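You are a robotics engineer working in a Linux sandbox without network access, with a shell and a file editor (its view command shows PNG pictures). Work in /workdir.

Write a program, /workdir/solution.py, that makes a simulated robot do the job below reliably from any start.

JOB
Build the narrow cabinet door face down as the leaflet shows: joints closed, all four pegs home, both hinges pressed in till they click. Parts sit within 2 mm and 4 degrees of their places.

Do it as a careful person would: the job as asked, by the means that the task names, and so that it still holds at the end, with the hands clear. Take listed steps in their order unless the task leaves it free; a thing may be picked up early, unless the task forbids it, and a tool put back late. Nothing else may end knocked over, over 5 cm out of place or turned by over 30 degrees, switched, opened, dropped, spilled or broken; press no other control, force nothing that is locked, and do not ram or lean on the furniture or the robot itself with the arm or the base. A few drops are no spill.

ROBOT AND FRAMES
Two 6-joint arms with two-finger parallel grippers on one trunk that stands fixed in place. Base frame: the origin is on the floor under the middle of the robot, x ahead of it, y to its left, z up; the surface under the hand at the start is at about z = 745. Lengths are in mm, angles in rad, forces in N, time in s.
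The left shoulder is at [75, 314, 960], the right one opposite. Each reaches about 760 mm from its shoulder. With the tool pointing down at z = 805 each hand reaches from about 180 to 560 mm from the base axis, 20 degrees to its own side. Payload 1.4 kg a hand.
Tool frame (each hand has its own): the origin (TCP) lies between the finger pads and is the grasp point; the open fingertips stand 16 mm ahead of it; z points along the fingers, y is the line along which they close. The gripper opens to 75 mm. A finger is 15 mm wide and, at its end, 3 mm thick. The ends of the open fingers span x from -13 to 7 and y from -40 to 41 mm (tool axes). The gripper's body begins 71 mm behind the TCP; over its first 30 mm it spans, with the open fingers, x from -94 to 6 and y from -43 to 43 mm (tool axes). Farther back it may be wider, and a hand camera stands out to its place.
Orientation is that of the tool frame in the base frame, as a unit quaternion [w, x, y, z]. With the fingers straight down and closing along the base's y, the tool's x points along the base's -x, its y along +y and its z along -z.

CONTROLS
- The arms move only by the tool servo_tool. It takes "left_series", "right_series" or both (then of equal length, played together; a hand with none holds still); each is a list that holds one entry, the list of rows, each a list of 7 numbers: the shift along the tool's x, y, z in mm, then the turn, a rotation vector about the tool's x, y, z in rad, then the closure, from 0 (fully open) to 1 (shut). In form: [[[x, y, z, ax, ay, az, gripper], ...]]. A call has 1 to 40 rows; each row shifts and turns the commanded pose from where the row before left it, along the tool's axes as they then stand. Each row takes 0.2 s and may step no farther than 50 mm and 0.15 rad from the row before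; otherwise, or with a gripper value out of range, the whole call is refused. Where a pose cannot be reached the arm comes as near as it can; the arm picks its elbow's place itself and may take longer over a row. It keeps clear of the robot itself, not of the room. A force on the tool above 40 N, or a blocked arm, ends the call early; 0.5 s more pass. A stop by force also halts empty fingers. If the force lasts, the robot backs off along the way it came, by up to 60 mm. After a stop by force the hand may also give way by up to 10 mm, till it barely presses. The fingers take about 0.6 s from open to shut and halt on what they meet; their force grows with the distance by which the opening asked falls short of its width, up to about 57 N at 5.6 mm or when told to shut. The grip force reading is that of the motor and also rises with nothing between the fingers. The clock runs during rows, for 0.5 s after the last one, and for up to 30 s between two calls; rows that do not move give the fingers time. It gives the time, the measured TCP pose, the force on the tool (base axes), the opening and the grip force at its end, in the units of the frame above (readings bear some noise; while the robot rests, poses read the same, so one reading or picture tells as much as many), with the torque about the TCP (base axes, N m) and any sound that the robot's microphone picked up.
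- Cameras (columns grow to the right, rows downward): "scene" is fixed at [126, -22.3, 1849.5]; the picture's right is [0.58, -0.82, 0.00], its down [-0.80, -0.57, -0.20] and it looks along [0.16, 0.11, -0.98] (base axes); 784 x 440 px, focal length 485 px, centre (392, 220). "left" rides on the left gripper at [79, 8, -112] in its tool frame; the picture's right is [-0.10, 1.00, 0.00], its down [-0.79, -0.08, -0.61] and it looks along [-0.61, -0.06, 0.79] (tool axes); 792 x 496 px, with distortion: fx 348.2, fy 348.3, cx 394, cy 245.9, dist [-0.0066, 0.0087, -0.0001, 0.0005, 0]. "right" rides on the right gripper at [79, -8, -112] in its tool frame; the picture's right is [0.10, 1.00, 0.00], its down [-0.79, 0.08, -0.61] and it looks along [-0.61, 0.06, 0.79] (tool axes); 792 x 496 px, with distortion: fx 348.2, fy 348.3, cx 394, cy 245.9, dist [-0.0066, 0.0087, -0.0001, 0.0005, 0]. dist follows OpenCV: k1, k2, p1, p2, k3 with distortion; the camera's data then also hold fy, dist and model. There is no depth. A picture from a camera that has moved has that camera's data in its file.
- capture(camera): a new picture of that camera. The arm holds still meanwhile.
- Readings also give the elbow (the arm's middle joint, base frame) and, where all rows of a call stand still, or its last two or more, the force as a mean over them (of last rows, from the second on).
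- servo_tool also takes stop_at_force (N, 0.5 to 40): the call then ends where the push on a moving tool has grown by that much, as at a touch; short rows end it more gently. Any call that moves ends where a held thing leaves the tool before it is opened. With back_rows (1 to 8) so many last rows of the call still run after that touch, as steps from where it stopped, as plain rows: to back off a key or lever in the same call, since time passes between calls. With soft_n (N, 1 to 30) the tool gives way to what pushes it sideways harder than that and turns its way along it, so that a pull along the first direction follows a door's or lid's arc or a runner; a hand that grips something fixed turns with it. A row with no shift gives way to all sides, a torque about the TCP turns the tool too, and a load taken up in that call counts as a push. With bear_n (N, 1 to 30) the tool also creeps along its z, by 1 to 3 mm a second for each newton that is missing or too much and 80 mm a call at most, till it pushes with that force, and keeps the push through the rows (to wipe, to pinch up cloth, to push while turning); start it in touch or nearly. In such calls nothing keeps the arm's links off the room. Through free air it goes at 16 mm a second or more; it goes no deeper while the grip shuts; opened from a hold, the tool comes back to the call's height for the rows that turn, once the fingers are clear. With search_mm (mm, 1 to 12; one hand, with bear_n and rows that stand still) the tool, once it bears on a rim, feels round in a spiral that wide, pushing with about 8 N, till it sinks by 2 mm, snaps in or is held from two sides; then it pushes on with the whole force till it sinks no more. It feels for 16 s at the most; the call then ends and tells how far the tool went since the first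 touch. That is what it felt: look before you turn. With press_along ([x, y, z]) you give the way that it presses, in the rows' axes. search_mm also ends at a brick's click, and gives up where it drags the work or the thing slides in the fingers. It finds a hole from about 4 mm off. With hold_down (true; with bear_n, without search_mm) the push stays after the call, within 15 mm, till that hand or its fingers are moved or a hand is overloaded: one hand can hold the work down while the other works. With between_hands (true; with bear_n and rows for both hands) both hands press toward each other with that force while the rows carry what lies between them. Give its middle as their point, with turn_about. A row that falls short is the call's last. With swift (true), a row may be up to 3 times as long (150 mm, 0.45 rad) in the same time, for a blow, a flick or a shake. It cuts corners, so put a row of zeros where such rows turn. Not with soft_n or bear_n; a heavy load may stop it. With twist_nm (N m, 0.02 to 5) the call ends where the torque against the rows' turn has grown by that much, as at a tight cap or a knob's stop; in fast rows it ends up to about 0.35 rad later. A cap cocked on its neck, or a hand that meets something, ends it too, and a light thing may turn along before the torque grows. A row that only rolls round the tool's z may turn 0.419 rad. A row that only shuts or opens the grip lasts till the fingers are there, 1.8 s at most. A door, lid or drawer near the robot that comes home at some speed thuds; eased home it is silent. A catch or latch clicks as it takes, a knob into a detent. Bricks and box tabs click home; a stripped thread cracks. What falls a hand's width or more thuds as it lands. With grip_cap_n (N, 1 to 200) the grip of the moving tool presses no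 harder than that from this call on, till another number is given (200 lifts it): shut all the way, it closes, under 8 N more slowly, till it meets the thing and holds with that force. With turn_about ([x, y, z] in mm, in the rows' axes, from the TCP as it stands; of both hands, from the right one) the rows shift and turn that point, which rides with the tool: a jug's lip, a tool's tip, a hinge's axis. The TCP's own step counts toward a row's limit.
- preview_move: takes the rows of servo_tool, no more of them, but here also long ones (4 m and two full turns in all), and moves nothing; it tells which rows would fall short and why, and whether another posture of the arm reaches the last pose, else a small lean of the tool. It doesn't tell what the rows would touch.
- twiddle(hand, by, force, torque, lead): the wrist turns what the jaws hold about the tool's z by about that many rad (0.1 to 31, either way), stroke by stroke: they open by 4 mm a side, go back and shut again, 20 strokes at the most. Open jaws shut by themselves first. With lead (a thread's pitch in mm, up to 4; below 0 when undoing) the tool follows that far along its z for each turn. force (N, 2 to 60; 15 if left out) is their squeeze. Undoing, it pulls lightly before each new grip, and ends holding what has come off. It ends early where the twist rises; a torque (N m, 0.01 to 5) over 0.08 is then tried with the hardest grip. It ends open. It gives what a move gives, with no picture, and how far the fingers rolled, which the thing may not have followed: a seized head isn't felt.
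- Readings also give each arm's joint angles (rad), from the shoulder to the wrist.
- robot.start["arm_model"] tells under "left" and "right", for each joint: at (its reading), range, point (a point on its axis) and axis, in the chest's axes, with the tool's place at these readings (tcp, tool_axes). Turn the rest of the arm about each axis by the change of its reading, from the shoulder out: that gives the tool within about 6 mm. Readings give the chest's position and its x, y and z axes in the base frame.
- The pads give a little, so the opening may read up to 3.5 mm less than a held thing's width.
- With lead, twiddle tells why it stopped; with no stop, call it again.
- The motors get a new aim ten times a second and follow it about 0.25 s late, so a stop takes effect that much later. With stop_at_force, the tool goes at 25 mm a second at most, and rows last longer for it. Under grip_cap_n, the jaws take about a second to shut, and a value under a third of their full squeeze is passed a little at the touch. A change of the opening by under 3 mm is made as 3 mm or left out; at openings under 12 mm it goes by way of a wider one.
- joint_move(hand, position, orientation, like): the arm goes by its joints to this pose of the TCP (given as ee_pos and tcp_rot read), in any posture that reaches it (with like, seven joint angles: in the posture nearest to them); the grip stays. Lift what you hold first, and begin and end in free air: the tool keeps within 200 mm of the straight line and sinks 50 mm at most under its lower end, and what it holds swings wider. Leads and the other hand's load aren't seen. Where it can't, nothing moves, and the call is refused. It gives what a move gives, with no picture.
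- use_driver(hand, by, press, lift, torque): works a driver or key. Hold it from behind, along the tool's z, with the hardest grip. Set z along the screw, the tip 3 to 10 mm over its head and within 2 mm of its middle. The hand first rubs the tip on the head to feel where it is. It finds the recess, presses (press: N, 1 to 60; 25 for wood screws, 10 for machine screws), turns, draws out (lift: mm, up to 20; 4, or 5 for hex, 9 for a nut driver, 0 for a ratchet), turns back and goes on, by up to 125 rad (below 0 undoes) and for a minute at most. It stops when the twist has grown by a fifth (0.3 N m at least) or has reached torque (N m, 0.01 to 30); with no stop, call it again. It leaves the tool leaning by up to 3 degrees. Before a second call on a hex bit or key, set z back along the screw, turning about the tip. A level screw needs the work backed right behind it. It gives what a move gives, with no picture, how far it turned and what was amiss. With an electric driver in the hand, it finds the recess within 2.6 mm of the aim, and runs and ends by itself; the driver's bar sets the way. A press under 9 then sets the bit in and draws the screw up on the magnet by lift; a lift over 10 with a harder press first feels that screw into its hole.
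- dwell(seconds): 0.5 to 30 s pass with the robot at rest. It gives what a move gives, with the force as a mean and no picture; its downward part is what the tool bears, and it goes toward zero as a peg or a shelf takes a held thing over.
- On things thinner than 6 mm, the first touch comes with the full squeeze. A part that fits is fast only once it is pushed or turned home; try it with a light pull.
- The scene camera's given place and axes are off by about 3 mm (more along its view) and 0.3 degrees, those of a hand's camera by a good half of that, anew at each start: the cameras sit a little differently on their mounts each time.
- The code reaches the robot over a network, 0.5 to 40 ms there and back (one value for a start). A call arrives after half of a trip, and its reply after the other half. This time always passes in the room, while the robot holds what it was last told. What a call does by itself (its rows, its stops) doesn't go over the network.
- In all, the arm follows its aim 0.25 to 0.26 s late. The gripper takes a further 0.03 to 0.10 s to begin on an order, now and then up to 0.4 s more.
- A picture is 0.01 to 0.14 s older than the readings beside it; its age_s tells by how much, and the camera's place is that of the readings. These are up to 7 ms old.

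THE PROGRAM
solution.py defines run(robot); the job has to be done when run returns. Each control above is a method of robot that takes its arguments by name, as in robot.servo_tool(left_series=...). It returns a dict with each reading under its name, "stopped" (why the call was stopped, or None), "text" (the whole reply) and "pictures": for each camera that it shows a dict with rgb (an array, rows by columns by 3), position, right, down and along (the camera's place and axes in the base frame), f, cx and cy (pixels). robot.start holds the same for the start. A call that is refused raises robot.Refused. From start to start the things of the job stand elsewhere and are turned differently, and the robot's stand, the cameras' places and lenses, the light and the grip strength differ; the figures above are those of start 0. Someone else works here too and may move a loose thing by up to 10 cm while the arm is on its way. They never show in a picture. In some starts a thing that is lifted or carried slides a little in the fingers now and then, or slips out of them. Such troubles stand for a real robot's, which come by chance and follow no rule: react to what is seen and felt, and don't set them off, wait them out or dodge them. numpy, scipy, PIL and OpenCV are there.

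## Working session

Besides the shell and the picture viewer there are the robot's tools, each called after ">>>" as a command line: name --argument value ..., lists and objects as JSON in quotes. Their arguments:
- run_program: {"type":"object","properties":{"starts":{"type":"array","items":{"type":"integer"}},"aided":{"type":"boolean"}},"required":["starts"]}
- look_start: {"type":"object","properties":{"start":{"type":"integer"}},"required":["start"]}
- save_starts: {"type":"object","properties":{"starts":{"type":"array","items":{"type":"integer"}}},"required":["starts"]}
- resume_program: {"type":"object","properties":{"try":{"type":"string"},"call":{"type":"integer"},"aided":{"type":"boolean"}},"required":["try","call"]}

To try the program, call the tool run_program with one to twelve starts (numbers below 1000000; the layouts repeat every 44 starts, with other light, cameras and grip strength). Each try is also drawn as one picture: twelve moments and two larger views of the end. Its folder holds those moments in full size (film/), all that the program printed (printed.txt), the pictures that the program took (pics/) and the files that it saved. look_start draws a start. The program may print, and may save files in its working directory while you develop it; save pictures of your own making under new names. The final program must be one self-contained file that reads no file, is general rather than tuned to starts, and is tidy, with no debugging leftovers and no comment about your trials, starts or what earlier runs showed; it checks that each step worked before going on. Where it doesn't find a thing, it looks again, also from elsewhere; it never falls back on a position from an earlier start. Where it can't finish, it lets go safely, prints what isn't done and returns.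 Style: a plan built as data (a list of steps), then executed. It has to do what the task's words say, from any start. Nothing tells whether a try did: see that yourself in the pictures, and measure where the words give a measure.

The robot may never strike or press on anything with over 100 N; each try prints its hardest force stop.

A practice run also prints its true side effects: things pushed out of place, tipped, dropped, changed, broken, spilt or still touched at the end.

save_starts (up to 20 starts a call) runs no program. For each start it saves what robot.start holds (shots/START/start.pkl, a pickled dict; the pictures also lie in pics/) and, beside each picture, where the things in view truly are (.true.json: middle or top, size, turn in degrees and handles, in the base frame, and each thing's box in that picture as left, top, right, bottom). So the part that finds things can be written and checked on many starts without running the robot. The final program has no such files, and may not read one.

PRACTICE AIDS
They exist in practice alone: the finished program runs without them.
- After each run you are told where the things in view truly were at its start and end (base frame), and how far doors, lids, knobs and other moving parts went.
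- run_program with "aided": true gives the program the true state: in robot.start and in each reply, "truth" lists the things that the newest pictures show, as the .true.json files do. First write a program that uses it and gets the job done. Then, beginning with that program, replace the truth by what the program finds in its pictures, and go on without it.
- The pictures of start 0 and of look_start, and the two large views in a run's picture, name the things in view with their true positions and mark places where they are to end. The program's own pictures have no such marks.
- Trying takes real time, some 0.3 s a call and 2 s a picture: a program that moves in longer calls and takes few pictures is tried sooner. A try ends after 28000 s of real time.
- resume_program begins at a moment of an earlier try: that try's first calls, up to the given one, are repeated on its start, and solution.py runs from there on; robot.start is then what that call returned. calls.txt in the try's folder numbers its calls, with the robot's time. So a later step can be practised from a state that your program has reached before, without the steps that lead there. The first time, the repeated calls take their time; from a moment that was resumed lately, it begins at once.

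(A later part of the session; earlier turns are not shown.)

```bash
cd /workdir; cat src/p1_geometry.py src/p2_shapes.py src/p3_vision.py
```

```text
"""Builds the narrow cabinet door: rails, panel, plain stile, pegs and hinges, in the leaflet's order.

Lengths are in mm, angles in rad and forces in N. The door frame has its origin under the middle of the
bored stile, x toward the fence, y to the left and z up.
"""
import collections
import contextlib
import itertools

import cv2
import numpy as np
from scipy.sparse.csgraph import dijkstra
from scipy.spatial import ConvexHull
from scipy.spatial.transform import Rotation


class Setback(Exception):
    """An attempt did not work; the step may be tried again."""


class Blocked(Setback):
    """A move was stopped by what the hand has met."""


class OutOfReach(Setback):
    """A move was not begun, because the arm has no way there."""


# ---------------------------------------------------------------- poses

DOWN = np.diag([-1.0, 1.0, -1.0])
UP = np.array([0.0, 0.0, 1.0])
DEG = np.pi / 180


def rx(a):
    c, s = np.cos(a), np.sin(a)
    return np.array([[1, 0, 0], [0, c, -s], [0, s, c]])


def ry(a):
    c, s = np.cos(a), np.sin(a)
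    return np.array([[c, 0, s], [0, 1, 0], [-s, 0, c]])


def rz(a):
    c, s = np.cos(a), np.sin(a)
    return np.array([[c, -s, 0], [s, c, 0], [0, 0, 1]])


def rot(vector):
    return cv2.Rodrigues(np.array(vector, float))[0]


def rotvec(R):
    return Rotation.from_matrix(R[:3, :3]).as_rotvec()


def pose(R=None, p=(0, 0, 0)):
    T = np.eye(4)
    if R is not None:
        T[:3, :3] = R
    T[:3, 3] = p
    return T


def at(x=0.0, y=0.0, z=0.0, yaw=0.0):
    return pose(rz(yaw), (x, y, z))


def inv(T):
    return pose(T[:3, :3].T, -T[:3, :3].T @ T[:3, 3])


def apply(T, points):
    return np.asarray(points, float) @ T[:3, :3].T + T[:3, 3]


def unit(v):
    return v / (np.linalg.norm(v, axis=-1, keepdims=True) + 1e-12)


def nudge(T, x):
    """T shifted by x[:3] and turned about its own origin by x[3:], both along the outer axes."""
    return pose(rot(x[3:6]) @ T[:3, :3], T[:3, 3] + x[:3])


def gap(A, B):
    """The nudge that takes A to B."""
    return np.r_[B[:3, 3] - A[:3, 3], rotvec(B[:3, :3] @ A[:3, :3].T)]


def raised(T, height):
    return at(z=height) @ T


def yaw_of(T):
    return np.arctan2(-T[0, 1], T[1, 1])


def tilt_of(T):
    return np.arccos(np.clip(T[2, 2], -1, 1))


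def levers(frames, axes, point):
    """How a body at point moves when it is turned about each axis through each frame's origin."""
    axes = np.array(axes)
    return np.vstack([np.cross(axes, point - np.array([F[:3, 3] for F in frames])).T, axes.T])


def carried(A, B):
    """The nudge that B gets from a nudge of A, if it rides on A."""
    return np.hstack([np.eye(6, 3), levers([A] * 3, np.eye(3), B[:3, 3])])


# ---------------------------------------------------------------- arm kinematics

SIDE = {'left': 1, 'right': -1}
JOINT_LOW = np.array([-2.583, -1.535, 0.035, -1.535, -1.535, -2.059])
JOINT_HIGH = np.array([3.019, 2.059, 3.054, 1.535, 1.535, 2.059])
STIFFNESS = np.array([80.0, 80.0, 80.0, 10.0, 10.0, 10.0])
WRIST = np.array([-44.0, 0.0, -166.3])


def read_joints(reply, hand):
    return np.array(reply[hand + '_joint angles'])[[0, 1, 3, 4, 5, 6]] - (0, 0, 0, 0, np.pi / 2, 0)


def links(hand, q):
    """The frames of the six joints and of the tool."""
    s = SIDE[hand]
    frames = [pose(rz(-s * q[0]), (60, 300 * s, 960))]
    for R, p in ((ry(q[1]), (20, 0, 0)), (ry(q[2] - np.pi / 2), (0, 0, 264)), (ry(q[3] - np.pi / 2), (245, 0, 60)),
                 (rx(s * q[4]), (0, 0, -74)), (rz(s * q[5]), (0, 0, 0)), (DOWN, (-44, 0, -166.3))):
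        frames.append(frames[-1] @ pose(R, p))
    return frames


def forward(hand, q):
    return links(hand, q)[-1]


def loads(hand, q):
    """For each joint, a measure of the weight that it bears, or else of how far it is turned."""
    L = links(hand, q)
    out = [np.hypot(*(F[:2, 3] - L[0][:2, 3])) for F in L]
    return np.r_[q[0] - 0.4, (out[4] - 350) / 300, (out[4] - out[2] - 200) / 300, (out[6] - out[3]) / 300, q[4], q[5] - 0.4]


def jacobian(hand, q, point):
    """How a point of the tool frame moves and turns with each joint."""
    s, L = SIDE[hand], links(hand, q)
    axes = [-s * L[0][:3, 2], L[1][:3, 1], L[2][:3, 1], L[3][:3, 1], s * L[4][:3, 0], s * L[5][:3, 2]]
    return levers(L[:6], axes, apply(L[6], point))


def inverse(hand, T):
    """The joints that put the tool at T, which may be a stack of poses; NaN where that is out of reach."""
    s = SIDE[hand]
    wx, wy, wz = np.moveaxis(T[..., :3, :3] @ WRIST + T[..., :3, 3] - (60, 300 * s, 960), -1, 0)
    azimuth = np.arctan2(wy, wx)
    M, c, n = T[..., :3, :3] @ DOWN, np.cos(azimuth)[..., None], np.sin(azimuth)[..., None]
    out, across = c * M[..., 0, :] + n * M[..., 1, :], c * M[..., 1, :] - n * M[..., 0, :]
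    pitch, lean = np.arctan2(out[..., 2], M[..., 2, 2]), -np.arcsin(np.clip(across[..., 2], -1, 1))
    x, z = np.hypot(wx, wy) - 20 + 74 * np.sin(pitch), wz + 74 * np.cos(pitch)
    upper, fore = 264, np.hypot(245, 60)
    cosine = (x * x + z * z - upper ** 2 - fore ** 2) / (2 * upper * fore)
    bend = np.arccos(np.where(abs(cosine) > 1, np.nan, cosine))
    shoulder = np.arctan2(x, z) - np.arctan2(fore * np.sin(bend), upper + fore * cosine)
    elbow = bend + np.arctan2(60, 245)
    roll = np.arctan2(across[..., 0], across[..., 1])
    return np.stack([-s * azimuth, shoulder, elbow, pitch - shoulder - elbow + np.pi, s * lean, s * roll], -1)
from p1_geometry import *
# ---------------------------------------------------------------- shapes


class Solid:
    """A convex body: its planes, and its edges with the normals of the two faces that meet there."""

    def __init__(self, corners):
        self.corners = np.array(corners, float)
        hull = ConvexHull(self.corners)
        faces = hull.equations
        self.planes = np.unique(np.round(faces, 5), axis=0)
        self.edges = [(*self.corners[np.delete(triangle, k)], faces[i, :3], faces[j, :3])
                      for i, (triangle, neighbours) in enumerate(zip(hull.simplices, hull.neighbors))
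                      for k, j in enumerate(neighbours) if j > i and faces[i, :3] @ faces[j, :3] < 0.9999]

    def distance(self, points):
        return (points @ self.planes[:, :3].T + self.planes[:, 3]).max(1)

    def hides(self, eye, points, grow=-0.3):
        normals = self.planes[:, :3]
        slope = (points - eye) @ normals.T
        cut = -(normals @ eye + self.planes[:, 3] - grow) / np.where(slope == 0, 1e-9, slope)
        enter, leave = np.where(slope < 0, cut, 0).max(1), np.where(slope >= 0, cut, 1).min(1)
        return np.maximum(enter, 0) < np.minimum(leave, 1)


class Blot:
    """A dark hole, in front of which a dark thing's outline cannot be told."""

    def __init__(self, x, y, z, radius):
        self.centre, self.radius = np.array([x, y, z], float), radius

    def hides(self, eye, points, grow):
        return np.linalg.norm(np.cross(unit(points - eye), self.centre - eye), axis=1) < self.radius + grow


def box(xs, ys, zs):
    return Solid(list(itertools.product(xs, ys, zs)))


def drum(x, y, rings, sides=20):
    angles = np.arange(sides) * 2 * np.pi / sides
    return Solid([(x + r * np.cos(a), y + r * np.sin(a), z) for r, z in rings for a in angles])


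class Body:
    """Convex solids with points along their edges, to measure clearances."""

    def __init__(self, solids, step=7.0):
        self.solids = solids
        self.corners = np.vstack([s.corners for s in solids])
        inner = [a + t * (b - a) for s in solids for a, b, _, _ in s.edges
                 for t in np.linspace(0, 1, int(np.linalg.norm(b - a) / step) + 2)[1:-1]]
        self.points = np.vstack([self.corners] + inner + [s.corners.mean(0) for s in solids])
        self.low, self.high = self.corners.min(0), self.corners.max(0)
        self.middle, self.radius = (self.low + self.high) / 2, np.linalg.norm(self.high - self.low) / 2

    def distance(self, points, enough):
        near = points[(np.maximum(self.low - points, points - self.high) < enough).all(1)]
        return min([enough] + [s.distance(near).min() for s in self.solids]) if len(near) else enough


def clearance(a, place_a, b, place_b, enough=30.0):
    """The distance between two bodies, below zero where they overlap, and no more than enough."""
    T = inv(place_b) @ place_a
    middle = apply(T, a.middle)
    if np.linalg.norm(middle - np.clip(middle, b.low, b.high)) > a.radius + enough:
        return enough
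    return min(b.distance(apply(T, a.points), enough), a.distance(apply(inv(T), b.points), enough))


class Shape(Body):
    """A body with the edges that a camera sees: outlines, creases, and lines and holes on its faces.

    A bright shape is lighter than what is around it; contrast is how strong its edges are likely to be.
    """
    SMOOTH, CREASE, LINE, HOLE = range(4)

    def __init__(self, solids, holes=(), lines=(), step=3.0, bright=True, contrast=1.0):
        super().__init__(solids)
        self.bright, self.contrast, self.blots = bright, contrast, [Blot(*hole) for hole in holes]
        edges = [(a, b, n, m, (n - m) * np.sign(round(n[2] - m[2], 2)), self.CREASE if n @ m < 0.5 else self.SMOOTH)
                 for s in solids for a, b, n, m in s.edges]
        edges += [(np.array(a, float), np.array(b, float), n, n, light, self.LINE) for a, b, n, light in lines]
        rows = []
        for a, b, n, m, light, kind in edges:
            length = np.linalg.norm(b - a)
            count = max(1, round(min(length / step, 5 * np.sqrt(length / step))))
            rows += [np.r_[a + (k + 0.5) / count * (b - a), (b - a) / length, n, m, light, kind] for k in range(count)]
        for x, y, z, r in holes:
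            for a in np.linspace(0, 2 * np.pi, int(np.clip(2.5 * r, 12, 32)), endpoint=False):
                c, s = np.cos(a), np.sin(a)
                rows.append(np.r_[x + r * c, y + r * s, z, -s, c, 0, UP, UP, c, s, 0, self.HOLE])
        rows = np.array(rows)
        bare = [s.distance(rows[:, :3] + 0.3 * rows[:, k:k + 3]) > 0.1 for s in solids for k in (6, 9)]
        rows = rows[np.all(bare, 0) | (rows[:, 15] >= self.LINE)]
        self.edge, self.tangent, self.face_a, self.face_b, self.light = np.split(rows[:, :15], 5, axis=1)
        self.kind = rows[:, 15]

    def seen_from(self, eye):
        """Which edge points show from eye, and toward which side of each the picture is lighter."""
        toward = unit(eye - self.edge)
        a, b = (self.face_a * toward).sum(1), (self.face_b * toward).sum(1)
        outline = (a > 0) != (b > 0)
        shows = outline | ((a > 0) & (b > 0) & (self.kind != self.SMOOTH))
        index = np.flatnonzero(shows & ((self.kind < self.LINE) | (a > 0.2)))
        for s in self.solids:
            index = index[~s.hides(eye, self.edge[index])]
        return index, np.where(outline[:, None], -(self.face_a + self.face_b), self.light)[index]


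class Outline:
    """Lines that are seen whole, from one side."""
    bright, contrast = False, 1.0

    def __init__(self, lines, step=2.0):
        pieces = [(a + t * (b - a), unit(b - a)) for line in lines for a, b in zip(line, line[1:])
                  for t in np.arange(0.5, np.linalg.norm(b - a), step) / np.linalg.norm(b - a)]
        self.edge, self.tangent = np.array(pieces).transpose(1, 0, 2)
        self.kind = np.full(len(pieces), Shape.LINE)

    def seen_from(self, eye):
        return np.arange(len(self.edge)), 0 * self.edge


def stile_shape(bored):
    holes = [(-12, y, 19, 4.15) for y in (-124, 124)]
    if bored:
        holes += [(3.5, y, 19, 17.6) for y in (-62, 62)] + [(-6, y + d, 19, 4.15) for y in (-62, 62) for d in (-24.5, 24.5)]
    return Shape([box((-26, 26), (-150, 150), (0, 19))], holes, [((-26, -141, 13), (-26, 141, 13), (-1, 0, 0), UP)])


def rail_shape():
    tenons = [Solid([(s * x, y, 9.5 + z * half) for x, half in ((24, 3), (48, 3), (52, 1.5)) for y in (-17, 17) for z in (-1, 1)])
              for s in (1, -1)]
    body = [box((-24, 24), (-26, 26), (13, 19)), box((-24, 24), (-19, 26), (6, 13)), box((-24, 24), (-26, 26), (0, 6))]
    return Shape(body + tenons, [(x, 0, 12.5, 4.4) for x in (-38, 38)], step=2)


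def hinge_shape():
    cup = [drum(0, 0, [(16, 0), (17.4, 2.2), (17.4, 12)], 24), drum(0, 0, [(18, 12), (18, 13)], 24)]
    flange = [box((-18.25, 0.5), (-32, 32), (12, 13))]
    dowels = [drum(-9.5, y, [(2.5, 0.5), (4.1, 3), (4.1, 12)], 10) for y in (-24.5, 24.5)]
    arm = [box((-4, 6.5), (-5.5, 5.5), (12, 23.5)), box((-5.5, 7.75), (-8, 8), (23.5, 72))]
    return Shape(cup + flange + dowels + arm, step=2, bright=False)


BORED_STILE, PLAIN_STILE, RAIL, HINGE = stile_shape(True), stile_shape(False), rail_shape(), hinge_shape()
FLANGE_DOWN, FLANGE_UP = pose(ry(-105 * DEG), (0, 0, 21)), pose(ry(99 * DEG), (0, 0, 20))
PANEL = Shape([box((-29.5, 29.5), (-103, 103), (6.5, 12)), box((-17, 17), (-91, 91), (0, 6.5))])
PEG = Shape([drum(0, 0, [(2.55, 0), (3.75, 2), (3.75, 34), (2.55, 36)], 12)], step=1.5, bright=False, contrast=0.4)
HELD_PEG = Shape(PEG.solids, [(0, 0, 36, 2.55)], step=1.5, bright=False, contrast=0.4)

BOARD_Z = 754.0
BOARD, FENCE, PEG_BLOCK = box((-280.5, 254.5), (-410, 410), (-9, 0)), box((31.6, 46), (-160, 160), (0, 14)), box((-62, 12), (223, 292), (0, 12))
BENCH = Shape([BOARD, FENCE, PEG_BLOCK], step=5, bright=False)
PEG_STORE = [(-50, 235), (-50, 280), (0, 235), (0, 280)]
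BENCH.blots = [Blot(x, y, 12, 4.6) for x, y in PEG_STORE]
LEAFLET = Body([Solid([(x, y, z) for x, z in ((52, 0), (218, 275), (250, 275), (250, 0)) for y in (-212, 212)])], 15)
TABLE = Body([box((-900, 900), (-900, 900), (-60, -9))], 2000)
GROUND, FITTINGS = Body([BOARD] + TABLE.solids, 2000), Body([FENCE, PEG_BLOCK])
BESIDE_BOARD = Body([box((-280, 250), (-800, -425), (-9, 40))], 25)
SHELF = box((-100, 175), (-428, 428), (788, 857))
ROBOT = Body([box((-100, 180), (-428, 428), (788, 863))] + [drum(70, y, [(58, 863), (58, 1010)], 10) for y in (-300, 300)], 15)

FINGER = np.array([(7, 0, 15), (7, 2.5, 15), (-6, 0, 16.4), (-6, 2.5, 16.4), (7, 25, -56), (7, 27, -72), (7, 0, -72),
                   (-60, 0, -50), (-60, 14, -50), (-62, 0, -72), (-62, 27, -72)], float)
FINGER_OUTLINE = np.array([(-43.3, 0, -38), (-5.9, 0, 16.4), (7, 0.5, 13.8), (7, 2.1, 13.8), (7, 7, -13.2), (7, 18.2, -40)])
FINGERTIP = np.array([0.5, 0.0, 15.7])
FINGER_AXIS = np.array([0.3, 0.0, 0.954])
HANDS = {}


def hand_body(opening):
    """The fingers, the palm, the fingers' slides, the wrist and the camera, in the tool frame."""
    half = round(opening / 2)
    if half not in HANDS:
        fingers = [Solid((FINGER + (0, half, 0)) * (1, s, 1)) for s in (1, -1)]
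        HANDS[half] = Body(fingers + [box((-94, 7), (-48, 48), (-104, -64)), box((-94, -50), (-half - 22, half + 22), (-72, -50)),
                                      drum(-44, 0, [(36, -104), (36, -200)], 8), box((0, 98), (-26, 26), (-140, -94))])
    return HANDS[half]
from p2_shapes import *
# ---------------------------------------------------------------- pictures


def camera_pose(picture):
    U, _, V = np.linalg.svd(np.c_[picture['right'], picture['down'], picture['along']])
    return pose(U @ V, picture['position'])


class View:
    """A hand camera's picture, with the places of the camera and of the hand that hides a part of it."""

    def __init__(self, picture, opening):
        self.focal = np.array([picture['f'], picture.get('fy', picture['f'])])
        self.centre = np.array([picture['cx'], picture['cy']])
        self.distortion = np.array(picture.get('dist', np.zeros(5)), float)
        self.colour = cv2.GaussianBlur(picture['rgb'].astype(np.float32), (0, 0), 0.8)
        self.grey = self.colour @ np.float32([0.3, 0.3, 0.4])
        self.tint = self.colour @ np.float32([1, 0, -1]) - self.grey * (self.colour.mean((0, 1)) @ np.float32([0.5, 0, -0.5]) / self.grey.mean())
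        self.slopes = slopes(self.grey, 1.5)
        self.hand = hand_body(opening).solids[:3]
        self.camera = self.tool = np.eye(4)

    @property
    def eye(self):
        return self.camera[:3, 3]

    def project(self, points):
        C = apply(inv(self.camera), points)
        x, y = C[..., 0] / np.maximum(C[..., 2], 1), C[..., 1] / np.maximum(C[..., 2], 1)
        k1, k2, p1, p2, k3 = self.distortion
        r = np.minimum(x * x + y * y, 2.5)
        g = 1 + r * (k1 + r * (k2 + r * k3))
        bent = [x * g + 2 * p1 * x * y + p2 * (r + 2 * x * x), y * g + p1 * (r + 2 * y * y) + 2 * p2 * x * y]
        return np.stack(bent, -1) * self.focal + self.centre

    def rays(self, pixels):
        K = np.array([[self.focal[0], 0, self.centre[0]], [0, self.focal[1], self.centre[1]], [0, 0, 1]])
        flat = cv2.undistortPoints(np.array(pixels, float).reshape(-1, 1, 2), K, self.distortion)[:, 0]
        return unit(np.c_[flat, np.ones(len(flat))] @ self.camera[:3, :3].T)

    def shows(self, points, others=(), grow=1.5):
        """Which points lie in the picture, behind neither the hand nor the other (place, solids)."""
        pixels = self.project(points)
        ok = ((pixels > 4) & (pixels < np.array(self.grey.shape[::-1]) - 5)).all(1)
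        ok &= (points - self.eye) @ self.camera[:3, 2] > 15
        for T, solids in [(self.tool, self.hand), *others]:
            local = inv(T)
            for s in solids:
                ok[ok] = ~s.hides(apply(local, self.eye), apply(local, points[ok]), grow - (solids is self.hand))
        return ok

    def sample(self, pixels, image=None):
        pixels = np.float32(pixels)
        return cv2.remap(self.grey if image is None else image, pixels[..., 0], pixels[..., 1], cv2.INTER_LINEAR,
                         borderMode=cv2.BORDER_REPLICATE)


def slopes(grey, blur, soft=3.0):
    """The gradient of a picture, with strong edges cut down to length one."""
    grey = cv2.GaussianBlur(grey, (0, 0), blur)
    G = np.stack([cv2.Sobel(grey, cv2.CV_32F, 1, 0), cv2.Sobel(grey, cv2.CV_32F, 0, 1)], -1) / 8
    return G / (np.linalg.norm(G, axis=2, keepdims=True) + soft)


def contour(view, shape, T, others=()):
    """The shape's edge points in view: indices, pixels, normals, whether these point to the light, and their share of all."""
    index, light = shape.seen_from(apply(inv(T), view.eye))
    points = apply(T, shape.edge[index])
    ok = view.shows(points, others)
    index, light, points = index[ok], light[ok], points[ok]
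    pixels = view.project(points)
    along = view.project(points + 0.2 * shape.tangent[index] @ T[:3, :3].T) - pixels
    normals = unit(along[:, ::-1] * (1, -1))
    side = ((view.project(points + 0.2 * light @ T[:3, :3].T) - pixels) * normals).sum(1)
    signed = (abs(side) > 1e-4) & (shape.bright | (shape.kind[index] == Shape.HOLE))
    return index, pixels, normals * np.where(side < 0, -1, 1)[:, None], signed, ok.sum() / max(1, len(ok))


def nearest_edges(view, pixels, normals, signed, reach):
    """For each point, how far along its normal the picture has an edge, and how strong that is."""
    steps = np.arange(-reach - 1.5, reach + 1.6, 0.5)
    line = pixels[:, None] + steps[None, :, None] * normals[:, None]
    profile, tint = view.sample(line), view.sample(line, view.tint)
    scale = np.sqrt((profile[:, 4:] + profile[:, :-4]) / 200 + 0.15)
    rise, change = (profile[:, 4:] - profile[:, :-4]) / scale, (tint[:, 4:] - tint[:, :-4]) / scale
    rise, steps = np.where(signed[:, None], np.maximum(rise, -0.25 * rise), np.hypot(rise, change)), steps[2:-2]
    middle = rise[:, 1:-1]
    peaks = (middle >= rise[:, :-2]) & (middle > rise[:, 2:])
    merit = np.where(peaks, middle / (middle + 25) * np.exp(-0.5 * (steps[1:-1] / (0.8 * reach)) ** 2), 0)
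    k, rows = merit.argmax(1) + 1, np.arange(len(pixels))
    a, b, c = rise[rows, k - 1], rise[rows, k], rise[rows, k + 1]
    offset = steps[k] + 0.25 * np.clip((a - c) / np.minimum(a - 2 * b + c, -1e-6), -2, 2)
    return offset, np.where(merit.max(1) > 0, b, 0)


def balance(normals):
    """Weights that give each direction of edge about the same say."""
    weights = 1 / (((normals @ normals.T) ** 16).sum(1) + 0.06 * len(normals))
    return weights / weights.sum()


class Fit:
    """A shape's place in a picture; info and pull are the curvature and the slope of the edges' evidence there.

    The score is the share of its edge points that the picture bears out; merit asks for edges of all
    directions, and trust also for most of the shape to be in view.
    """

    def __init__(self, T, score=0.0, merit=0.0, count=0, shown=0.0, info=np.zeros((6, 6)), pull=np.zeros(6)):
        self.T, self.score, self.count, self.shown, self.info, self.pull = T, score, count, shown, info, pull
        self.merit, self.trust = merit, merit * (0.4 + 0.6 * shown)


def refine(view, shape, T, prior, spread, others=(), reaches=(7, 5, 3, 2, 2)):
    """Draws the shape from T onto the picture's edges, held to prior by the covariance spread."""
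    held = np.zeros((7, 7))
    held[:6, :6], held[6, 6] = np.linalg.inv(spread), 16.0
    bloom = 0.0
    for reach in reaches:
        index, pixels, normals, signed, shown = contour(view, shape, T, others)
        if len(index) < 12:
            return Fit(T)
        offset, rise = nearest_edges(view, pixels, normals, signed, reach)
        strength = np.clip((rise / shape.contrast - 4) / 16, 0, 1)
        found = pixels + offset[:, None] * normals
        for _ in range(3):
            points = apply(T, shape.edge[index])
            pixels = view.project(points)
            moves = np.stack([((view.project(points + 0.1 * axis) - pixels) * normals).sum(1) * 10 for axis in np.eye(3)], 1)
            J = np.c_[moves, np.cross(points - T[:3, 3], moves), -1.0 * signed]
            miss = ((found - pixels) * normals).sum(1) + bloom * signed
            weight = 0.4 * strength / (1 + (miss / (0.22 * reach)) ** 2) ** 2
            H = J.T @ (J * weight[:, None])
            step = np.linalg.solve(H + held, J.T @ (weight * miss) - held @ np.r_[gap(prior, T), bloom])
            T, bloom = nudge(T, step), bloom + step[6]
    agreed = strength * np.exp(-0.5 * (miss - J @ step) ** 2 / (0.65 + 0.1 * (moves ** 2).sum(1)))
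    info = H[:6, :6] - np.outer(H[:6, 6], H[6, :6]) / (H[6, 6] + held[6, 6])
    return Fit(T, agreed.mean(), agreed @ balance(normals), len(index), shown, info, held[:6, :6] @ gap(prior, T))


def slide(view, shape, T, reach, others=(), keep=2, share=0.0):
    """The best matches, as (merit, place), of the shape shifted across the picture by up to reach pixels."""
    index, pixels, normals, signed, shown = contour(view, shape, T, others)
    if len(index) < 12 or shown < share:
        return []
    some = np.unique(np.linspace(0, len(index) - 1, 140).astype(int))
    u, v = np.round(pixels[some]).astype(int).T[:, :, None, None]
    shifts = np.arange(-reach, reach + 1, 2)
    height, width = view.grey.shape
    G = view.slopes[np.clip(v + shifts[:, None], 0, height - 1), np.clip(u + shifts, 0, width - 1)]
    n = np.float32(normals[some])[:, None, None]
    match = G[..., 0] * n[..., 0] + G[..., 1] * n[..., 1]
    merit = np.tensordot(balance(normals[some]), np.where(signed[some, None, None], np.maximum(match, 0), match) ** 2, 1)
    rows, columns = np.nonzero(merit >= cv2.dilate(merit, np.ones((5, 5))))
    middle = apply(T, shape.edge[index].mean(0))
    pixel, matches = view.project(middle), []
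    for k in np.argsort(-merit[rows, columns])[:keep]:
        a, b = view.rays([pixel, pixel + (shifts[columns[k]], shifts[rows[k]])])
        matches.append((merit[rows[k], columns[k]], pose(T[:3, :3], T[:3, 3] + (b - a) * np.linalg.norm(middle - view.eye))))
    return matches


def locate(view, shape, guesses, spread, reach, others=(), keep=3):
    """The best fit of the shape near any of the guessed places."""
    matches = [(merit, T, guess) for guess in guesses for merit, T in slide(view, shape, guess, reach, others, min(keep, 3))]
    fits = [refine(view, shape, T, guess, spread, others) for _, T, guess in sorted(matches, key=lambda m: -m[0])[:keep]]
    return max(fits, key=lambda fit: fit.score, default=Fit(guesses[0]))


def sight_mount(start, hand):
    """The camera in the tool frame, corrected by where it sees its own fingers."""
    opening = start[hand + '_opening']
    view = View(start['pictures'][hand], opening)
    view.camera, view.hand = inv(forward(hand, read_joints(start, hand))) @ camera_pose(start['pictures'][hand]), []
    fingers = Outline([(FINGER_OUTLINE + (0, opening / 2, 0)) * (1, s, 1) for s in (1, -1)])
    spread = variances(2.5, 2.5, 2.5, 0.003, 0.003, 0.003)
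    fit = locate(view, fingers, [at(-0.55 * d, 0, 0.83 * d) for d in range(-6, 7, 2)], spread, 16, (), 7)
    fit = refine(view, fingers, fit.T, np.eye(4), spread, (), (3, 2))
    return inv(fit.T) @ view.camera if fit.score > 0.5 else view.camera


def variances(*sigmas):
    return np.diag(np.square(np.array(sigmas, float)))
```

```bash
cd /workdir; cat src/p6_shop.py
```

```text
from p5_arm import *
# ---------------------------------------------------------------- the things on the bench, and looking at them

FLAT = variances(15, 15, 0.1, 0.001, 0.001, 0.15)
LOOSE = variances(15, 15, 4, 0.08, 0.08, 0.15)
STIRRED = variances(2, 2, 0, 0, 0, 0.015)
NUDGED = variances(5, 5, 0, 0, 0, 0.04)
ROCKED = variances(0, 0, 0.7, 0.015, 0.015, 0.02)
CREEP = variances(0.1, 0.05, 0.1, 0.001, 0.003, 0.001)
SLIP = variances(4, 0.3, 4, 0.01, 0.15, 0.01)
SLIDES = ((0.75, 1, (0,), (0, -0.12, 0.12, -0.25, 0.25)), (0.35, 1, (0,), (-0.4, 0.4, -0.55, 0.55, -0.7, 0.7)),
          (0.35, 6, (10, 20), np.linspace(-0.75, 0.75, 11)))
OVER_THE_SHOULDER = np.array([-0.45, 0.0, 1.0])
SEARCH = [(x, y, (-0.3, 0.4 * lean, 1)) for lean in (0, 1, -1) for x, y in
          ((-200, 300), (-40, 350), (90, 330), (-200, 100), (-60, 150), (-200, -100), (-60, -120), (-200, -300), (-50, -300))]
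SEARCH[9:9] = [(-255, y, (0.5, -0.5 * np.sign(y), 1)) for y in (300, 120, -120, -300)]
AROUND = [OVER_THE_SHOULDER, (-0.3, 0.5, 1), (-0.3, -0.5, 1), (0.1, 0, 1), (-0.8, 0, 1)]
SIGHT_LINE = unit(np.array([-0.36, 0.0, 0.93]))


class Thing:
    """A part: its shape, the ways it can rest, the ways it can be gripped, and what is known of it.

    It is joined once it has entered its joint, and has a seat, which it follows from then on, once it is fast there.
    Once it has tumbled it may lie on another part, or in one of the further ways that falls lists.
    Its facing is the evidence so far that it does not lie the other way round.
    """

    def __init__(self, name, shape, least, weight=0.0, rests=(), turns=1, grips=(), falls=()):
        self.name, self.shape, self.least, self.weight = name, shape, least, weight
        self.rests, self.turns, self.grips, self.falls = list(rests), turns, grips, list(falls)
        self.place, self.seat, self.known, self.missed, self.joined = np.eye(4), None, False, True, False
        self.facing, self.slack, self.snags, self.tumbled, self.sure = 0.0, None, [], False, False

    @property
    def T(self):
        return self.seat.T if self.seat else self.place

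    @T.setter
    def T(self, T):
        self.place = T

    def lose(self):
        self.missed, self.tumbled, self.facing = True, True, 0.0

    @property
    def lies(self):
        return self.rests + self.falls * self.tumbled

    def rest_like(self, T):
        return min((rest for rest, _ in self.lies), key=lambda rest: abs(rest - T)[2, :3] @ (0.2, 0, 1))

    def surplus(self, fit):
        """By how much a fit is better than it has to be; of a long thing, a part is enough."""
        return max(fit.trust - self.least, (fit.score - 0.45) * (self.shape.radius > 90))

    def apart(self, A, B):
        """The farthest that a corner moves from the place A to the place B, unless the thing looks the same after it."""
        corners = self.shape.corners * ((0, 0, 1) if self.shape is PEG else 1)
        twins = [B, B @ at(yaw=np.pi)] if self.shape in (RAIL, PANEL) else [B]
        return min(np.linalg.norm(apply(A, corners) - apply(T, corners), axis=1).max() for T in twins)


class Place:
    """A pose in a thing's frame, which follows whatever is learnt of that thing."""

    def __init__(self, base, offset):
        self.base, self.offset = base, offset

    @property
    def T(self):
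        return self.base.T @ self.offset

    def moved(self, x=0.0, y=0.0, z=0.0):
        return Place(self.base, at(x, y, z) @ self.offset)


class Shop:
    """Both arms and all things: finds the things and moves the arms between them."""

    def __init__(self, robot, things):
        self.robot, self.things = robot, things
        self.chart = Chart(robot.start)
        self.arms = [Arm(robot, hand, self.chart) for hand in ('right', 'left')]
        self.bench = Thing('bench', BENCH, 0.3)
        self.bench.T = at(440, 50, BOARD_Z)
        self.parked = set()

    # ---- room to move

    def resting(self, *but):
        held = [arm.load for arm in self.arms]
        return [thing for thing in self.things if thing.known and thing not in held and thing not in but]

    def obstacles(self, *but):
        fixed = [(self.bench.T, body) for body in (BENCH, LEAFLET, TABLE, BESIDE_BOARD)] + [(np.eye(4), ROBOT)]
        return fixed + [(thing.T, thing.shape) for thing in self.resting(*but)]

    def clutter(self, *but):
        """The obstacles that stand up from the board and the table."""
        return [(T, FITTINGS if body is BENCH else body) for T, body in self.obstacles(*but) if body is not TABLE]

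    @staticmethod
    def room(body, T, obstacles, enough=30.0):
        for place, other in obstacles:
            enough = clearance(body, T, other, place, enough) if enough > 0 else enough
        return enough

    def headroom(self, arm, q, obstacles, enough):
        tool = self.chart.tool(arm.hand, q)
        room = self.room(hand_body(arm.opening), tool, obstacles, enough)
        return self.room(arm.load.shape, tool @ arm.hold, obstacles, room) if arm.load else room

    def sweep(self, arm, start, end):
        """Joint positions from start to end, with the tool's height changing evenly."""
        A, B = self.chart.tool(arm.hand, start), self.chart.tool(arm.hand, end)
        count = int(max(np.linalg.norm(B[:3, 3] - A[:3, 3]) / 22, abs(end - start).max() / 0.08)) + 1
        path = []
        for t in np.arange(1, count + 1) / count:
            q = start + (end - start) * t
            T = self.chart.tool(arm.hand, q)
            level = arm.joints(raised(T, A[2, 3] + t * (B[2, 3] - A[2, 3]) - T[2, 3]), 0.01)
            path.append(q if level is None or abs(level - q).max() > 0.5 else level)
        return path

    def waypoints(self, arm, goal):
        """Joint positions over and behind both ends of a move and in between, with the ends first."""
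        A, B = arm.tool, self.chart.tool(arm.hand, goal)
        middle = self.chart.tool(arm.hand, (arm.q + goal) / 2)
        tools = [at(x=-back, z=up) @ T for T in (A, B) for back in (0, 50, 110, -50) for up in (0, 25, 60, 110, 170) if back or up]
        tools += [raised(T, max(A[2, 3], B[2, 3]) - T[2, 3]) for T in (A, B)]
        tools += [pose(middle[:3, :3], (x, middle[1, 3], BOARD_Z + z)) for x in (290, 350, 420) for z in (50, 80, 130, 200)]
        return [arm.q, goal] + [q for q in (arm.joints(T, 0.03) for T in tools) if q is not None]

    def route_costs(self, arm, nodes):
        """Short ways are cheap; an empty hand keeps high over whatever may have been moved, a full one keeps low."""
        tips = np.array([apply(self.chart.tool(arm.hand, q), FINGERTIP) for q in nodes])
        across = np.linalg.norm(tips[:, None, :2] - tips[:, :2], axis=2) + 60 * abs(np.array(nodes)[:, None] - nodes).max(2)
        height = tips[:, 2] - BOARD_Z
        dislike = np.maximum(height - 60, 0) / 40 if arm.load else np.maximum(95 - height, 0) / 12
        return 25 + abs(height[:, None] - height) + across * (1 + np.maximum(dislike[:, None], dislike))

    def travel(self, arm, goal):
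        for other in self.arms:
            if other is not arm:
                self.park(other)
        self.parked.discard(arm.hand)
        self.cross(arm, goal)

    def cross(self, arm, goal, margin=14.0):
        """Moves the arm to the joints goal by the lowest way that keeps clear of everything."""
        obstacles = self.obstacles() + [(other.tool, hand_body(75)) for other in self.arms if other is not arm]
        ends = [(forward(arm.hand, q)[:3, 3], self.headroom(arm, q, obstacles, margin)) for q in (arm.q, goal)]

        def clear(q):
            here = forward(arm.hand, q)[:3, 3]
            needed = min([margin] + [room - 1.5 + 0.2 * np.linalg.norm(here - end) for end, room in ends])
            return self.headroom(arm, q, obstacles, margin) >= needed - 1e-6

        nodes = self.waypoints(arm, goal)
        costs, legs = self.route_costs(arm, nodes), {}
        for k in range(2, len(nodes)):
            if not clear(nodes[k]):
                costs[k] = costs[:, k] = np.inf
        while True:
            length, before = dijkstra(costs, indices=0, return_predecessors=True)
            if np.isinf(length[1]):
                raise OutOfReach('no clear way for the %s arm' % arm.hand)
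            way = [1]
            while way[0]:
                way.insert(0, before[way[0]])
            for a, b in zip(way, way[1:]):
                if (a, b) not in legs:
                    legs[a, b] = self.sweep(arm, nodes[a], nodes[b])
                    if not all(clear(q) for q in legs[a, b]):
                        costs[a, b] = np.inf
                        break
            else:
                return arm.follow([q for a, b in zip(way, way[1:]) for q in legs[a, b] + [nodes[b]]])

    def park(self, arm):
        if arm.hand not in self.parked:
            self.cross(arm, inverse(arm.hand, pose(DOWN, (255, 335 * SIDE[arm.hand], 1000))))
            arm.resync(anyway=True)
            self.parked.add(arm.hand)

    # ---- looking

    def picture(self, arm):
        view = View(self.robot.capture(camera=arm.hand)['pictures'][arm.hand], arm.opening)
        view.arm, view.q, view.effort, view.seen = arm.hand, arm.q, arm.effort, {}
        view.load = [(arm.load, arm.hold)] if arm.load else []
        self.chart.aim(view)
        return view

    def screens(self, view, thing):
        """What may hide the thing in this view."""
        screens = [(other.T, other.shape.solids) for other in self.resting(thing) if self.in_the_way(view, other, thing)]
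        screens += [(view.tool @ T, load.shape.solids) for load, T in view.load if load is not thing]
        screens += [(np.eye(4), [SHELF])]
        fixed = LEAFLET.solids + FITTINGS.solids * (thing is not self.bench)
        return screens + [(self.bench.T, fixed)] * self.bench.known

    @staticmethod
    def in_the_way(view, other, thing):
        if not thing.known:
            return True
        (a, ra), (b, rb) = [(apply(t.T, t.shape.middle) - view.eye, t.shape.radius) for t in (other, thing)]
        return np.linalg.norm(unit(a) - unit(b)) < 1.5 * (ra / np.linalg.norm(a) + rb / np.linalg.norm(b)) + 0.05

    @staticmethod
    def match(view, thing, spread, screens, distance):
        """The thing's best fit within the spread around where it is expected."""
        blur = 350 * np.sqrt(np.trace(spread[:3, :3])) / distance
        if blur < 2.5 or thing.shape is BENCH:
            return refine(view, thing.shape, thing.T, thing.T, spread, screens)
        turn = 1.5 * np.sqrt(spread[5, 5])
        guesses = [nudge(thing.T, np.r_[np.zeros(5), a]) for a in ((0, -turn, turn) if turn * thing.shape.radius > 3 else (0,))]
        fit = locate(view, thing.shape, guesses, spread, int(min(3 * blur + 4, 100)), screens, 3)
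        return refine(view, thing.shape, fit.T, thing.T, spread, screens, (3, 2))

    def measure(self, view, thing, wanted=True):
        """Fits a thing near where it is expected and, if it is there, learns from it."""
        spread = self.chart.spread(view, thing)
        screens = self.screens(view, thing)
        index, _, _, _, shown = contour(view, thing.shape, thing.T, screens)
        if len(index) < 25 or not wanted and len(index) < 60 and shown < 0.5:
            return False
        distance = np.linalg.norm(apply(thing.T, thing.shape.edge[index]) - view.eye, axis=1).mean()
        fit = self.match(view, thing, spread, screens, distance)
        if fit.score < thing.least + 0.1 and thing is not self.bench and (wanted or shown > 0.4):
            moved = NUDGED + 6 * ROCKED * (thing.shape is HINGE)
            wider = self.match(view, thing, spread + moved, screens, distance)
            if wider.score > max(thing.least + 0.1, fit.score + 0.15):
                fit = wider
                self.chart.loosen(thing, moved)
        if thing.shape is HINGE and thing.tumbled and not thing.joined and shown > 0.8:
            fit = self.turn_over(view, thing, fit, screens)
        if fit.score >= thing.least + 0.1 and self.chart.surprise(view, thing, fit) > 5:
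            self.chart.doubt(view.arm)
            self.chart.loosen(thing, STIRRED * (thing is not self.bench))
        if fit.score < thing.least or fit.count < 25 or self.chart.surprise(view, thing, fit) > 7:
            thing.missed |= shown > 0.4 and distance < 400
            return False
        self.chart.update(view, thing, fit)
        view.seen[thing], thing.missed = fit, False
        if thing.shape is RAIL and not thing.joined:
            self.read_groove(view, thing, screens)
        return True

    def turn_over(self, view, hinge, fit, screens):
        """A hinge looks much the same with its flange on the other side; turns it about if that fits better on the whole."""
        T, spread = fit.T @ at(yaw=np.pi), NUDGED + 4 * ROCKED
        T = at(*T[:2, 3], self.floor(hinge, T), yaw_of(T)) @ hinge.rest_like(T)
        twin = locate(view, HINGE, [T], spread, 16, screens, 2)
        note('turn over', fit.score, twin.score)
        hinge.facing += fit.score - twin.score
        if hinge.facing > -0.08 or twin.score < max(fit.score, 0.5):
            return fit
        hinge.facing = -hinge.facing
        self.chart.put(hinge, T, spread)
        return twin

    @staticmethod
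    def read_groove(view, rail, screens):
        """A rail's grooved edge has a dark band; turns the rail about if the band is on the other side."""
        side = np.sign(apply(inv(rail.T), view.eye)[1])
        points = apply(rail.T, [[(x, 26 * side, z) for x in range(-20, 21, 2)] for z in (16, 9.5, 3)])
        shown, pixels = view.shows(points.reshape(-1, 3), screens, 3).reshape(3, -1).all(0), view.project(points)
        height = np.linalg.norm(pixels[0, 10] - pixels[2, 10])
        if shown.sum() >= 8 and height >= 9 and side * unit(view.eye - points[1, 10]) @ rail.T[:3, 1] > 0.2:
            upper, middle, lower = np.log(np.median(view.sample(pixels)[:, shown], 1) + 1)
            rail.facing += side * min(height, 18) / 12 * np.clip((middle - (upper + lower) / 2 + 0.1) / 0.1, -1, 1)
            if rail.facing < 0:
                rail.T, rail.facing = rail.T @ at(yaw=np.pi), -rail.facing

    def measure_load(self, view, arm):
        """Fits the load in the hand, where it was or where it has slid to."""
        load, T = arm.load, view.tool @ arm.hold
        turn, screens = np.kron(np.eye(2), view.tool[:3, :3]), self.screens(view, load)
        shape = HELD_PEG if load.shape is PEG else load.shape
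        if load.shape is PEG:
            screens += [(thing.T, thing.shape.blots) for thing in self.resting() + [self.bench] if thing.shape is not PEG]
        spread = turn @ (load.slack + CREEP) @ turn.T
        fit = refine(view, shape, T, T, spread, screens, (4, 3, 2))
        pivot = view.tool @ at(z=8)
        for good, scale, sinks, angles in SLIDES[:2 if load.shape is PEG else 3]:
            if fit.score < good:
                wide = turn @ (load.slack + scale * SLIP) @ turn.T
                guesses = [pivot @ pose(ry(a)) @ inv(pivot) @ raised(T, -sink) for sink in sinks for a in angles]
                slid = refine(view, shape, locate(view, shape, guesses, wide, 24, screens, 4 * len(sinks)).T, T, wide, screens, (3, 2))
                if slid.score > max(fit.score + 0.1, 0.57 if load.shape is PEG else 0.44 + 0.01 * scale) and slid.count > 0.7 * fit.count:
                    fit, spread = slid, wide
        if fit.score > 0.3:
            arm.hold, load.T, view.seen[load] = inv(view.tool) @ fit.T, fit.T, fit
            load.slack = turn.T @ np.linalg.inv(np.linalg.inv(spread) + 0.3 * fit.info) @ turn
            view.load = [(load, arm.hold)]

    def look(self, arm, *wanted):
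        """Takes a picture and measures the wanted things, and the larger things as landmarks."""
        view = self.picture(arm)
        if arm.load:
            self.measure_load(view, arm)
        marks = [thing for thing in self.resting(*wanted) if thing.shape is not PEG]
        marks.sort(key=lambda thing: -thing.shape.radius)
        for thing in marks[:1] + [self.bench] + marks[1:] + list(wanted):
            if thing.known and not thing.seat:
                self.measure(view, thing, thing in wanted)
        if arm.load:
            arm.load.T = view.tool @ arm.hold
        return view

    def watch(self, arm, thing):
        """Looks at a thing that has just been moved; returns whether it is where it should be."""
        thing.missed = thing not in self.look(arm, thing).seen
        return not thing.missed

    def vantages(self, arms, point, distance, toward=UP, unlike=()):
        """Free tool poses, best first, from which a hand camera sees point from about the direction toward."""
        options = []
        for arm in arms:
            azimuth = np.arctan2(point[1] - 300 * SIDE[arm.hand], point[0] - 60)
            for yaw, pitch, lean in itertools.product(range(-100, 101, 20), range(-45, 46, 15), (-30, -15, 0, 15, 30)):
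                R = rz(azimuth + yaw * DEG) @ ry(pitch * DEG) @ rx(lean * DEG) @ DOWN
                back = -R @ SIGHT_LINE
                cost = np.linalg.norm(back - toward) + abs(yaw) / 500 + abs(lean) / 200 + 0.15 * (arm.hand in self.parked)
                cost += sum(max(0, 0.6 - np.linalg.norm(R - view.tool[:3, :3]) / 2) for view in unlike)
                options.append((cost, arm, pose(R, point + back * distance - R @ self.chart.mount[arm.hand][:3, 3])))
        obstacles = self.obstacles()
        for _, arm, T in sorted(options, key=lambda option: option[0]):
            eye = apply(T, self.chart.mount[arm.hand][:3, 3])
            if T[0, 3] < 200 or SHELF.hides(eye, point[None], 5)[0]:
                continue
            q = arm.joints(T)
            if q is not None and q[2] > 0.75 and self.headroom(arm, q, obstacles, 25) >= 25:
                yield arm, q

    def look_at(self, point, distance, *wanted, arms=None, **where):
        for arm, q in itertools.islice(self.vantages(arms or self.arms, point, distance, **where), 6):
            with contextlib.suppress(OutOfReach):
                self.travel(arm, q)
                return self.look(arm, *wanted)
        raise OutOfReach('no place to look from')

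    # ---- finding

    def support(self, points):
        """For each point, the height of the board or of the flat part that lies under it."""
        heights = np.full(len(points), BOARD_Z)
        for part in self.resting():
            xy = apply(inv(part.T), points)[:, :2]
            over = ((xy > part.shape.low[:2]) & (xy < part.shape.high[:2])).all(1) & part.shape.bright
            heights[over] = np.maximum(heights[over], BOARD_Z + part.shape.high[2])
        return heights

    def floor(self, thing, T):
        """What the thing would rest on at T; a small dark one may have fallen on a flat part."""
        return self.support(apply(T, [thing.shape.middle]))[0] if thing.tumbled and not thing.shape.bright else BOARD_Z

    def strange_edges(self, view, thing, grid):
        """Which points of a grid on the bench show edges that no known thing accounts for."""
        pixels, least = view.project(grid), 1.2 * thing.shape.contrast
        busy = view.sample(pixels, np.linalg.norm(view.slopes, axis=2)) > least / (least + 1)
        rim = apply(self.bench.T, BOARD.corners[BOARD.corners[:, 2] == 0])
        known = np.zeros(view.grey.shape, np.uint8)
        for a, b in itertools.combinations(rim, 2):
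            if np.linalg.norm(a - b) < 900:
                line = np.linspace(a, b, 60)
                cv2.polylines(known, [np.int32(view.project(line[(line - view.eye) @ view.camera[:3, 2] > 30]))], False, 1, 13)
        busy &= view.sample(pixels, known) == 0
        busy[busy] = view.shows(grid[busy], self.screens(view, thing), 5.0)
        return busy

    def dark_patches(self, view, grid):
        """Which points of a grid on the bench show something dark on a flat part, where that has no hole."""
        grid = np.dstack([grid[..., :2], self.support(grid.reshape(-1, 3)).reshape(grid.shape[:2])])
        dark, grey = grid[..., 2] > BOARD_Z, view.sample(view.project(grid))
        dark[dark] = view.shows(grid[dark], [(t.T, t.shape.blots if t.shape.bright else t.shape.solids) for t in self.resting()], 2.5)
        if dark.any():
            dark &= grey < 0.7 * np.median(grey[dark])
        return cv2.erode(np.uint8(dark), np.ones((2, 2))) > 0

    def seeds(self, view, thing):
        """Places on and around the board at which the picture shows something that is not known."""
        X, Y = np.meshgrid(np.arange(-335, 190, 2.5), np.arange(-440, 490, 2.5), indexing='ij')
        grid = apply(self.bench.T, np.dstack([X, Y, 0 * X + 10]))
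        busy = self.strange_edges(view, thing, grid) | (thing.tumbled and not thing.shape.bright and self.dark_patches(view, grid))
        mass = cv2.boxFilter(np.float32(busy & (np.linalg.norm(grid - view.eye, axis=2) < 480)), -1, (13, 13), normalize=False)
        seeds = []
        while mass.max() > 10 and len(seeds) < 40:
            best = np.unravel_index(mass.argmax(), mass.shape)
            seeds.append(grid[best] - 10 * UP)
            mass[np.hypot(X - X[best], Y - Y[best]) < 36] = 0
        return seeds

    def on_board(self, thing, T, margin):
        """Whether the thing, or the middle part of a long one, is over the board."""
        corners = thing.shape.middle + (thing.shape.corners - thing.shape.middle) * (0.6 if thing.shape.radius > 90 else 1)
        xy = apply(inv(self.bench.T) @ T, corners)[:, :2]
        return (xy > BOARD.corners.min(0)[:2] + margin).all() and (xy < BOARD.corners.max(0)[:2] - margin).all()

    def settle_on(self, view, thing, fit, screens):
        """The fit and its spread, taken as resting level wherever the picture allows that."""
        rest, floor = thing.rest_like(fit.T), self.floor(thing, fit.T)
        level = at(*fit.T[:2, 3], floor, yaw_of(fit.T)) @ rest
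        spread = FLAT + ROCKED * (tilt_of(rest) > 0)
        if self.on_board(thing, level, 0) and np.linalg.norm(gap(level, fit.T)[3:]) < 0.3:
            flat = refine(view, thing.shape, level, level, spread + variances(0, 0, 0.6, 0.004, 0.004, 0), screens, (5, 3, 2))
            if flat.score > fit.score - 0.06:
                return at(*flat.T[:2, 3], floor, yaw_of(flat.T)) @ rest, spread
        return fit.T, LOOSE

    def candidates(self, view, thing, seeds):
        """Fits of the thing in this view, turned every way around each seed; a long thing has one end at the seed."""
        screens, shape, matches = self.screens(view, thing), thing.shape, []
        holes = [(part.T, part.shape.blots) for part in self.resting() if part.shape.bright and not shape.bright]
        anchor = shape.middle + (0, (shape.high[1] - 12) * (shape.radius > 90), 0)
        for seed in seeds:
            reach = int(30 * 350 / np.linalg.norm(seed - view.eye))
            near = [(T, solids) for T, solids in screens if self.covers(view, T, solids, seed, shape.radius + anchor[1] + 40)]
            found = []
            for rest, yaws in thing.lies:
                for yaw in yaws:
                    T = at(yaw=yaw) @ rest
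                    T[:2, 3] += seed[:2] - apply(T, anchor)[:2]
                    found += slide(view, shape, raised(T, self.floor(thing, T)), reach, near, 1, 0.5)
            matches += sorted(found, key=lambda match: -match[0])[:3]
        fits, solid = [], [(T, body) for T, body in self.obstacles(thing) if body is not BESIDE_BOARD]
        for _, T in sorted(matches, key=lambda match: -match[0])[:14]:
            leans = (0, 0.22, -0.22) if shape is PLAIN_STILE and not self.on_board(thing, T, 5) else (0,)
            for turn, lean in itertools.product(np.arange(thing.turns) * np.pi, leans):
                guess = T @ pose(rz(turn) @ ry(lean))
                prior = raised(guess, thing.rest_like(T)[2, 3] + self.floor(thing, T) - guess[2, 3])
                fit = refine(view, shape, guess, prior, LOOSE, screens + holes, (9, 6, 4, 3, 2, 2))
                if fit.shown > 0.5 and self.room(shape, fit.T, solid, 1) > -5 and (shape is not PEG or self.on_board(thing, fit.T, 8)):
                    fits.append(fit)
        return sorted(fits, key=lambda fit: -fit.trust)

    @staticmethod
    def covers(view, T, solids, point, radius):
        return any(s.hides(apply(inv(T), view.eye), apply(inv(T), [point]), radius)[0] for s in solids)

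    def spot(self, views, thing, near=None):
        """Searches the views for a thing whose place is not known, everywhere or only near a point."""
        found, searches = [], []
        thing.known = thing.joined = False
        for view in views:
            self.chart.aim(view)
            seeds = self.seeds(view, thing)
            searches.append(([s for s in seeds if near is None or np.linalg.norm(s - near) < thing.shape.radius + 130], view))
        for seeds, view in sorted(searches, key=lambda search: -len(search[0])):
            found += [(fit.trust, view, fit) for fit in self.candidates(view, thing, seeds)[:1]]
            if found and found[-1][0] > thing.least + 0.28:
                break
        trust, view, fit = max(found, key=lambda f: f[0], default=(0, None, None))
        if trust >= thing.least + 0.07:
            self.chart.put(thing, *self.settle_on(view, thing, fit, self.screens(view, thing)))
            thing.known, thing.facing = True, 0.0
            thing.known = self.measure(view, thing)
        thing.missed = True
        return thing.known

    def inspect(self, thing, distance=230, toward=OVER_THE_SHOULDER, unlike=()):
        return self.look_at(apply(thing.T, thing.shape.middle), distance + 0.5 * thing.shape.radius, thing, toward=unit(toward), unlike=unlike)

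    def confirm(self, thing):
        """Looks closely where the thing is thought to be, until two views agree on its place there or nearby."""
        views, doubts = [], 0
        for toward in AROUND[:3] * thing.joined:
            self.chart.loosen(thing, STIRRED)
            views.append(self.inspect(thing, 250, np.array(toward), views))
            if thing in views[-1].seen:
                return True
        for toward in AROUND:
            expected, thing.known = thing.T, True
            self.chart.loosen(thing, NUDGED)
            views.append(self.inspect(thing, 250, np.array(toward), views))
            before, now = ([0] + [thing.surplus(view.seen[thing]) if thing in view.seen else 0 for view in views])[-2:]
            note('confirm', thing.name, before, now)
            if now > 0.25 or min(before, now) > 0.1 or self.spot(
                    views[-1:], thing, apply(expected, thing.shape.middle)) and thing.apart(expected, thing.T) < 20:
                thing.missed, thing.sure = False, True
                return True
            doubts += not thing.known
            note('unconfirmed', thing.name, thing.known, thing.apart(expected, thing.T))
            if doubts > 2:
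                break
        thing.known = False
        return False

    def find(self, thing):
        """Looks for a thing where it last was, then all over the bench."""
        note('find', thing.name, thing.known)
        if thing.known and self.confirm(thing):
            return True
        for x, y, toward in SEARCH:
            with contextlib.suppress(OutOfReach):
                view = self.look_at(apply(self.bench.T, (x, y, 10)), 290, toward=unit(np.array(toward)))
                if self.spot([view], thing) and self.confirm(thing):
                    return True
        thing.missed = False
        return False
```

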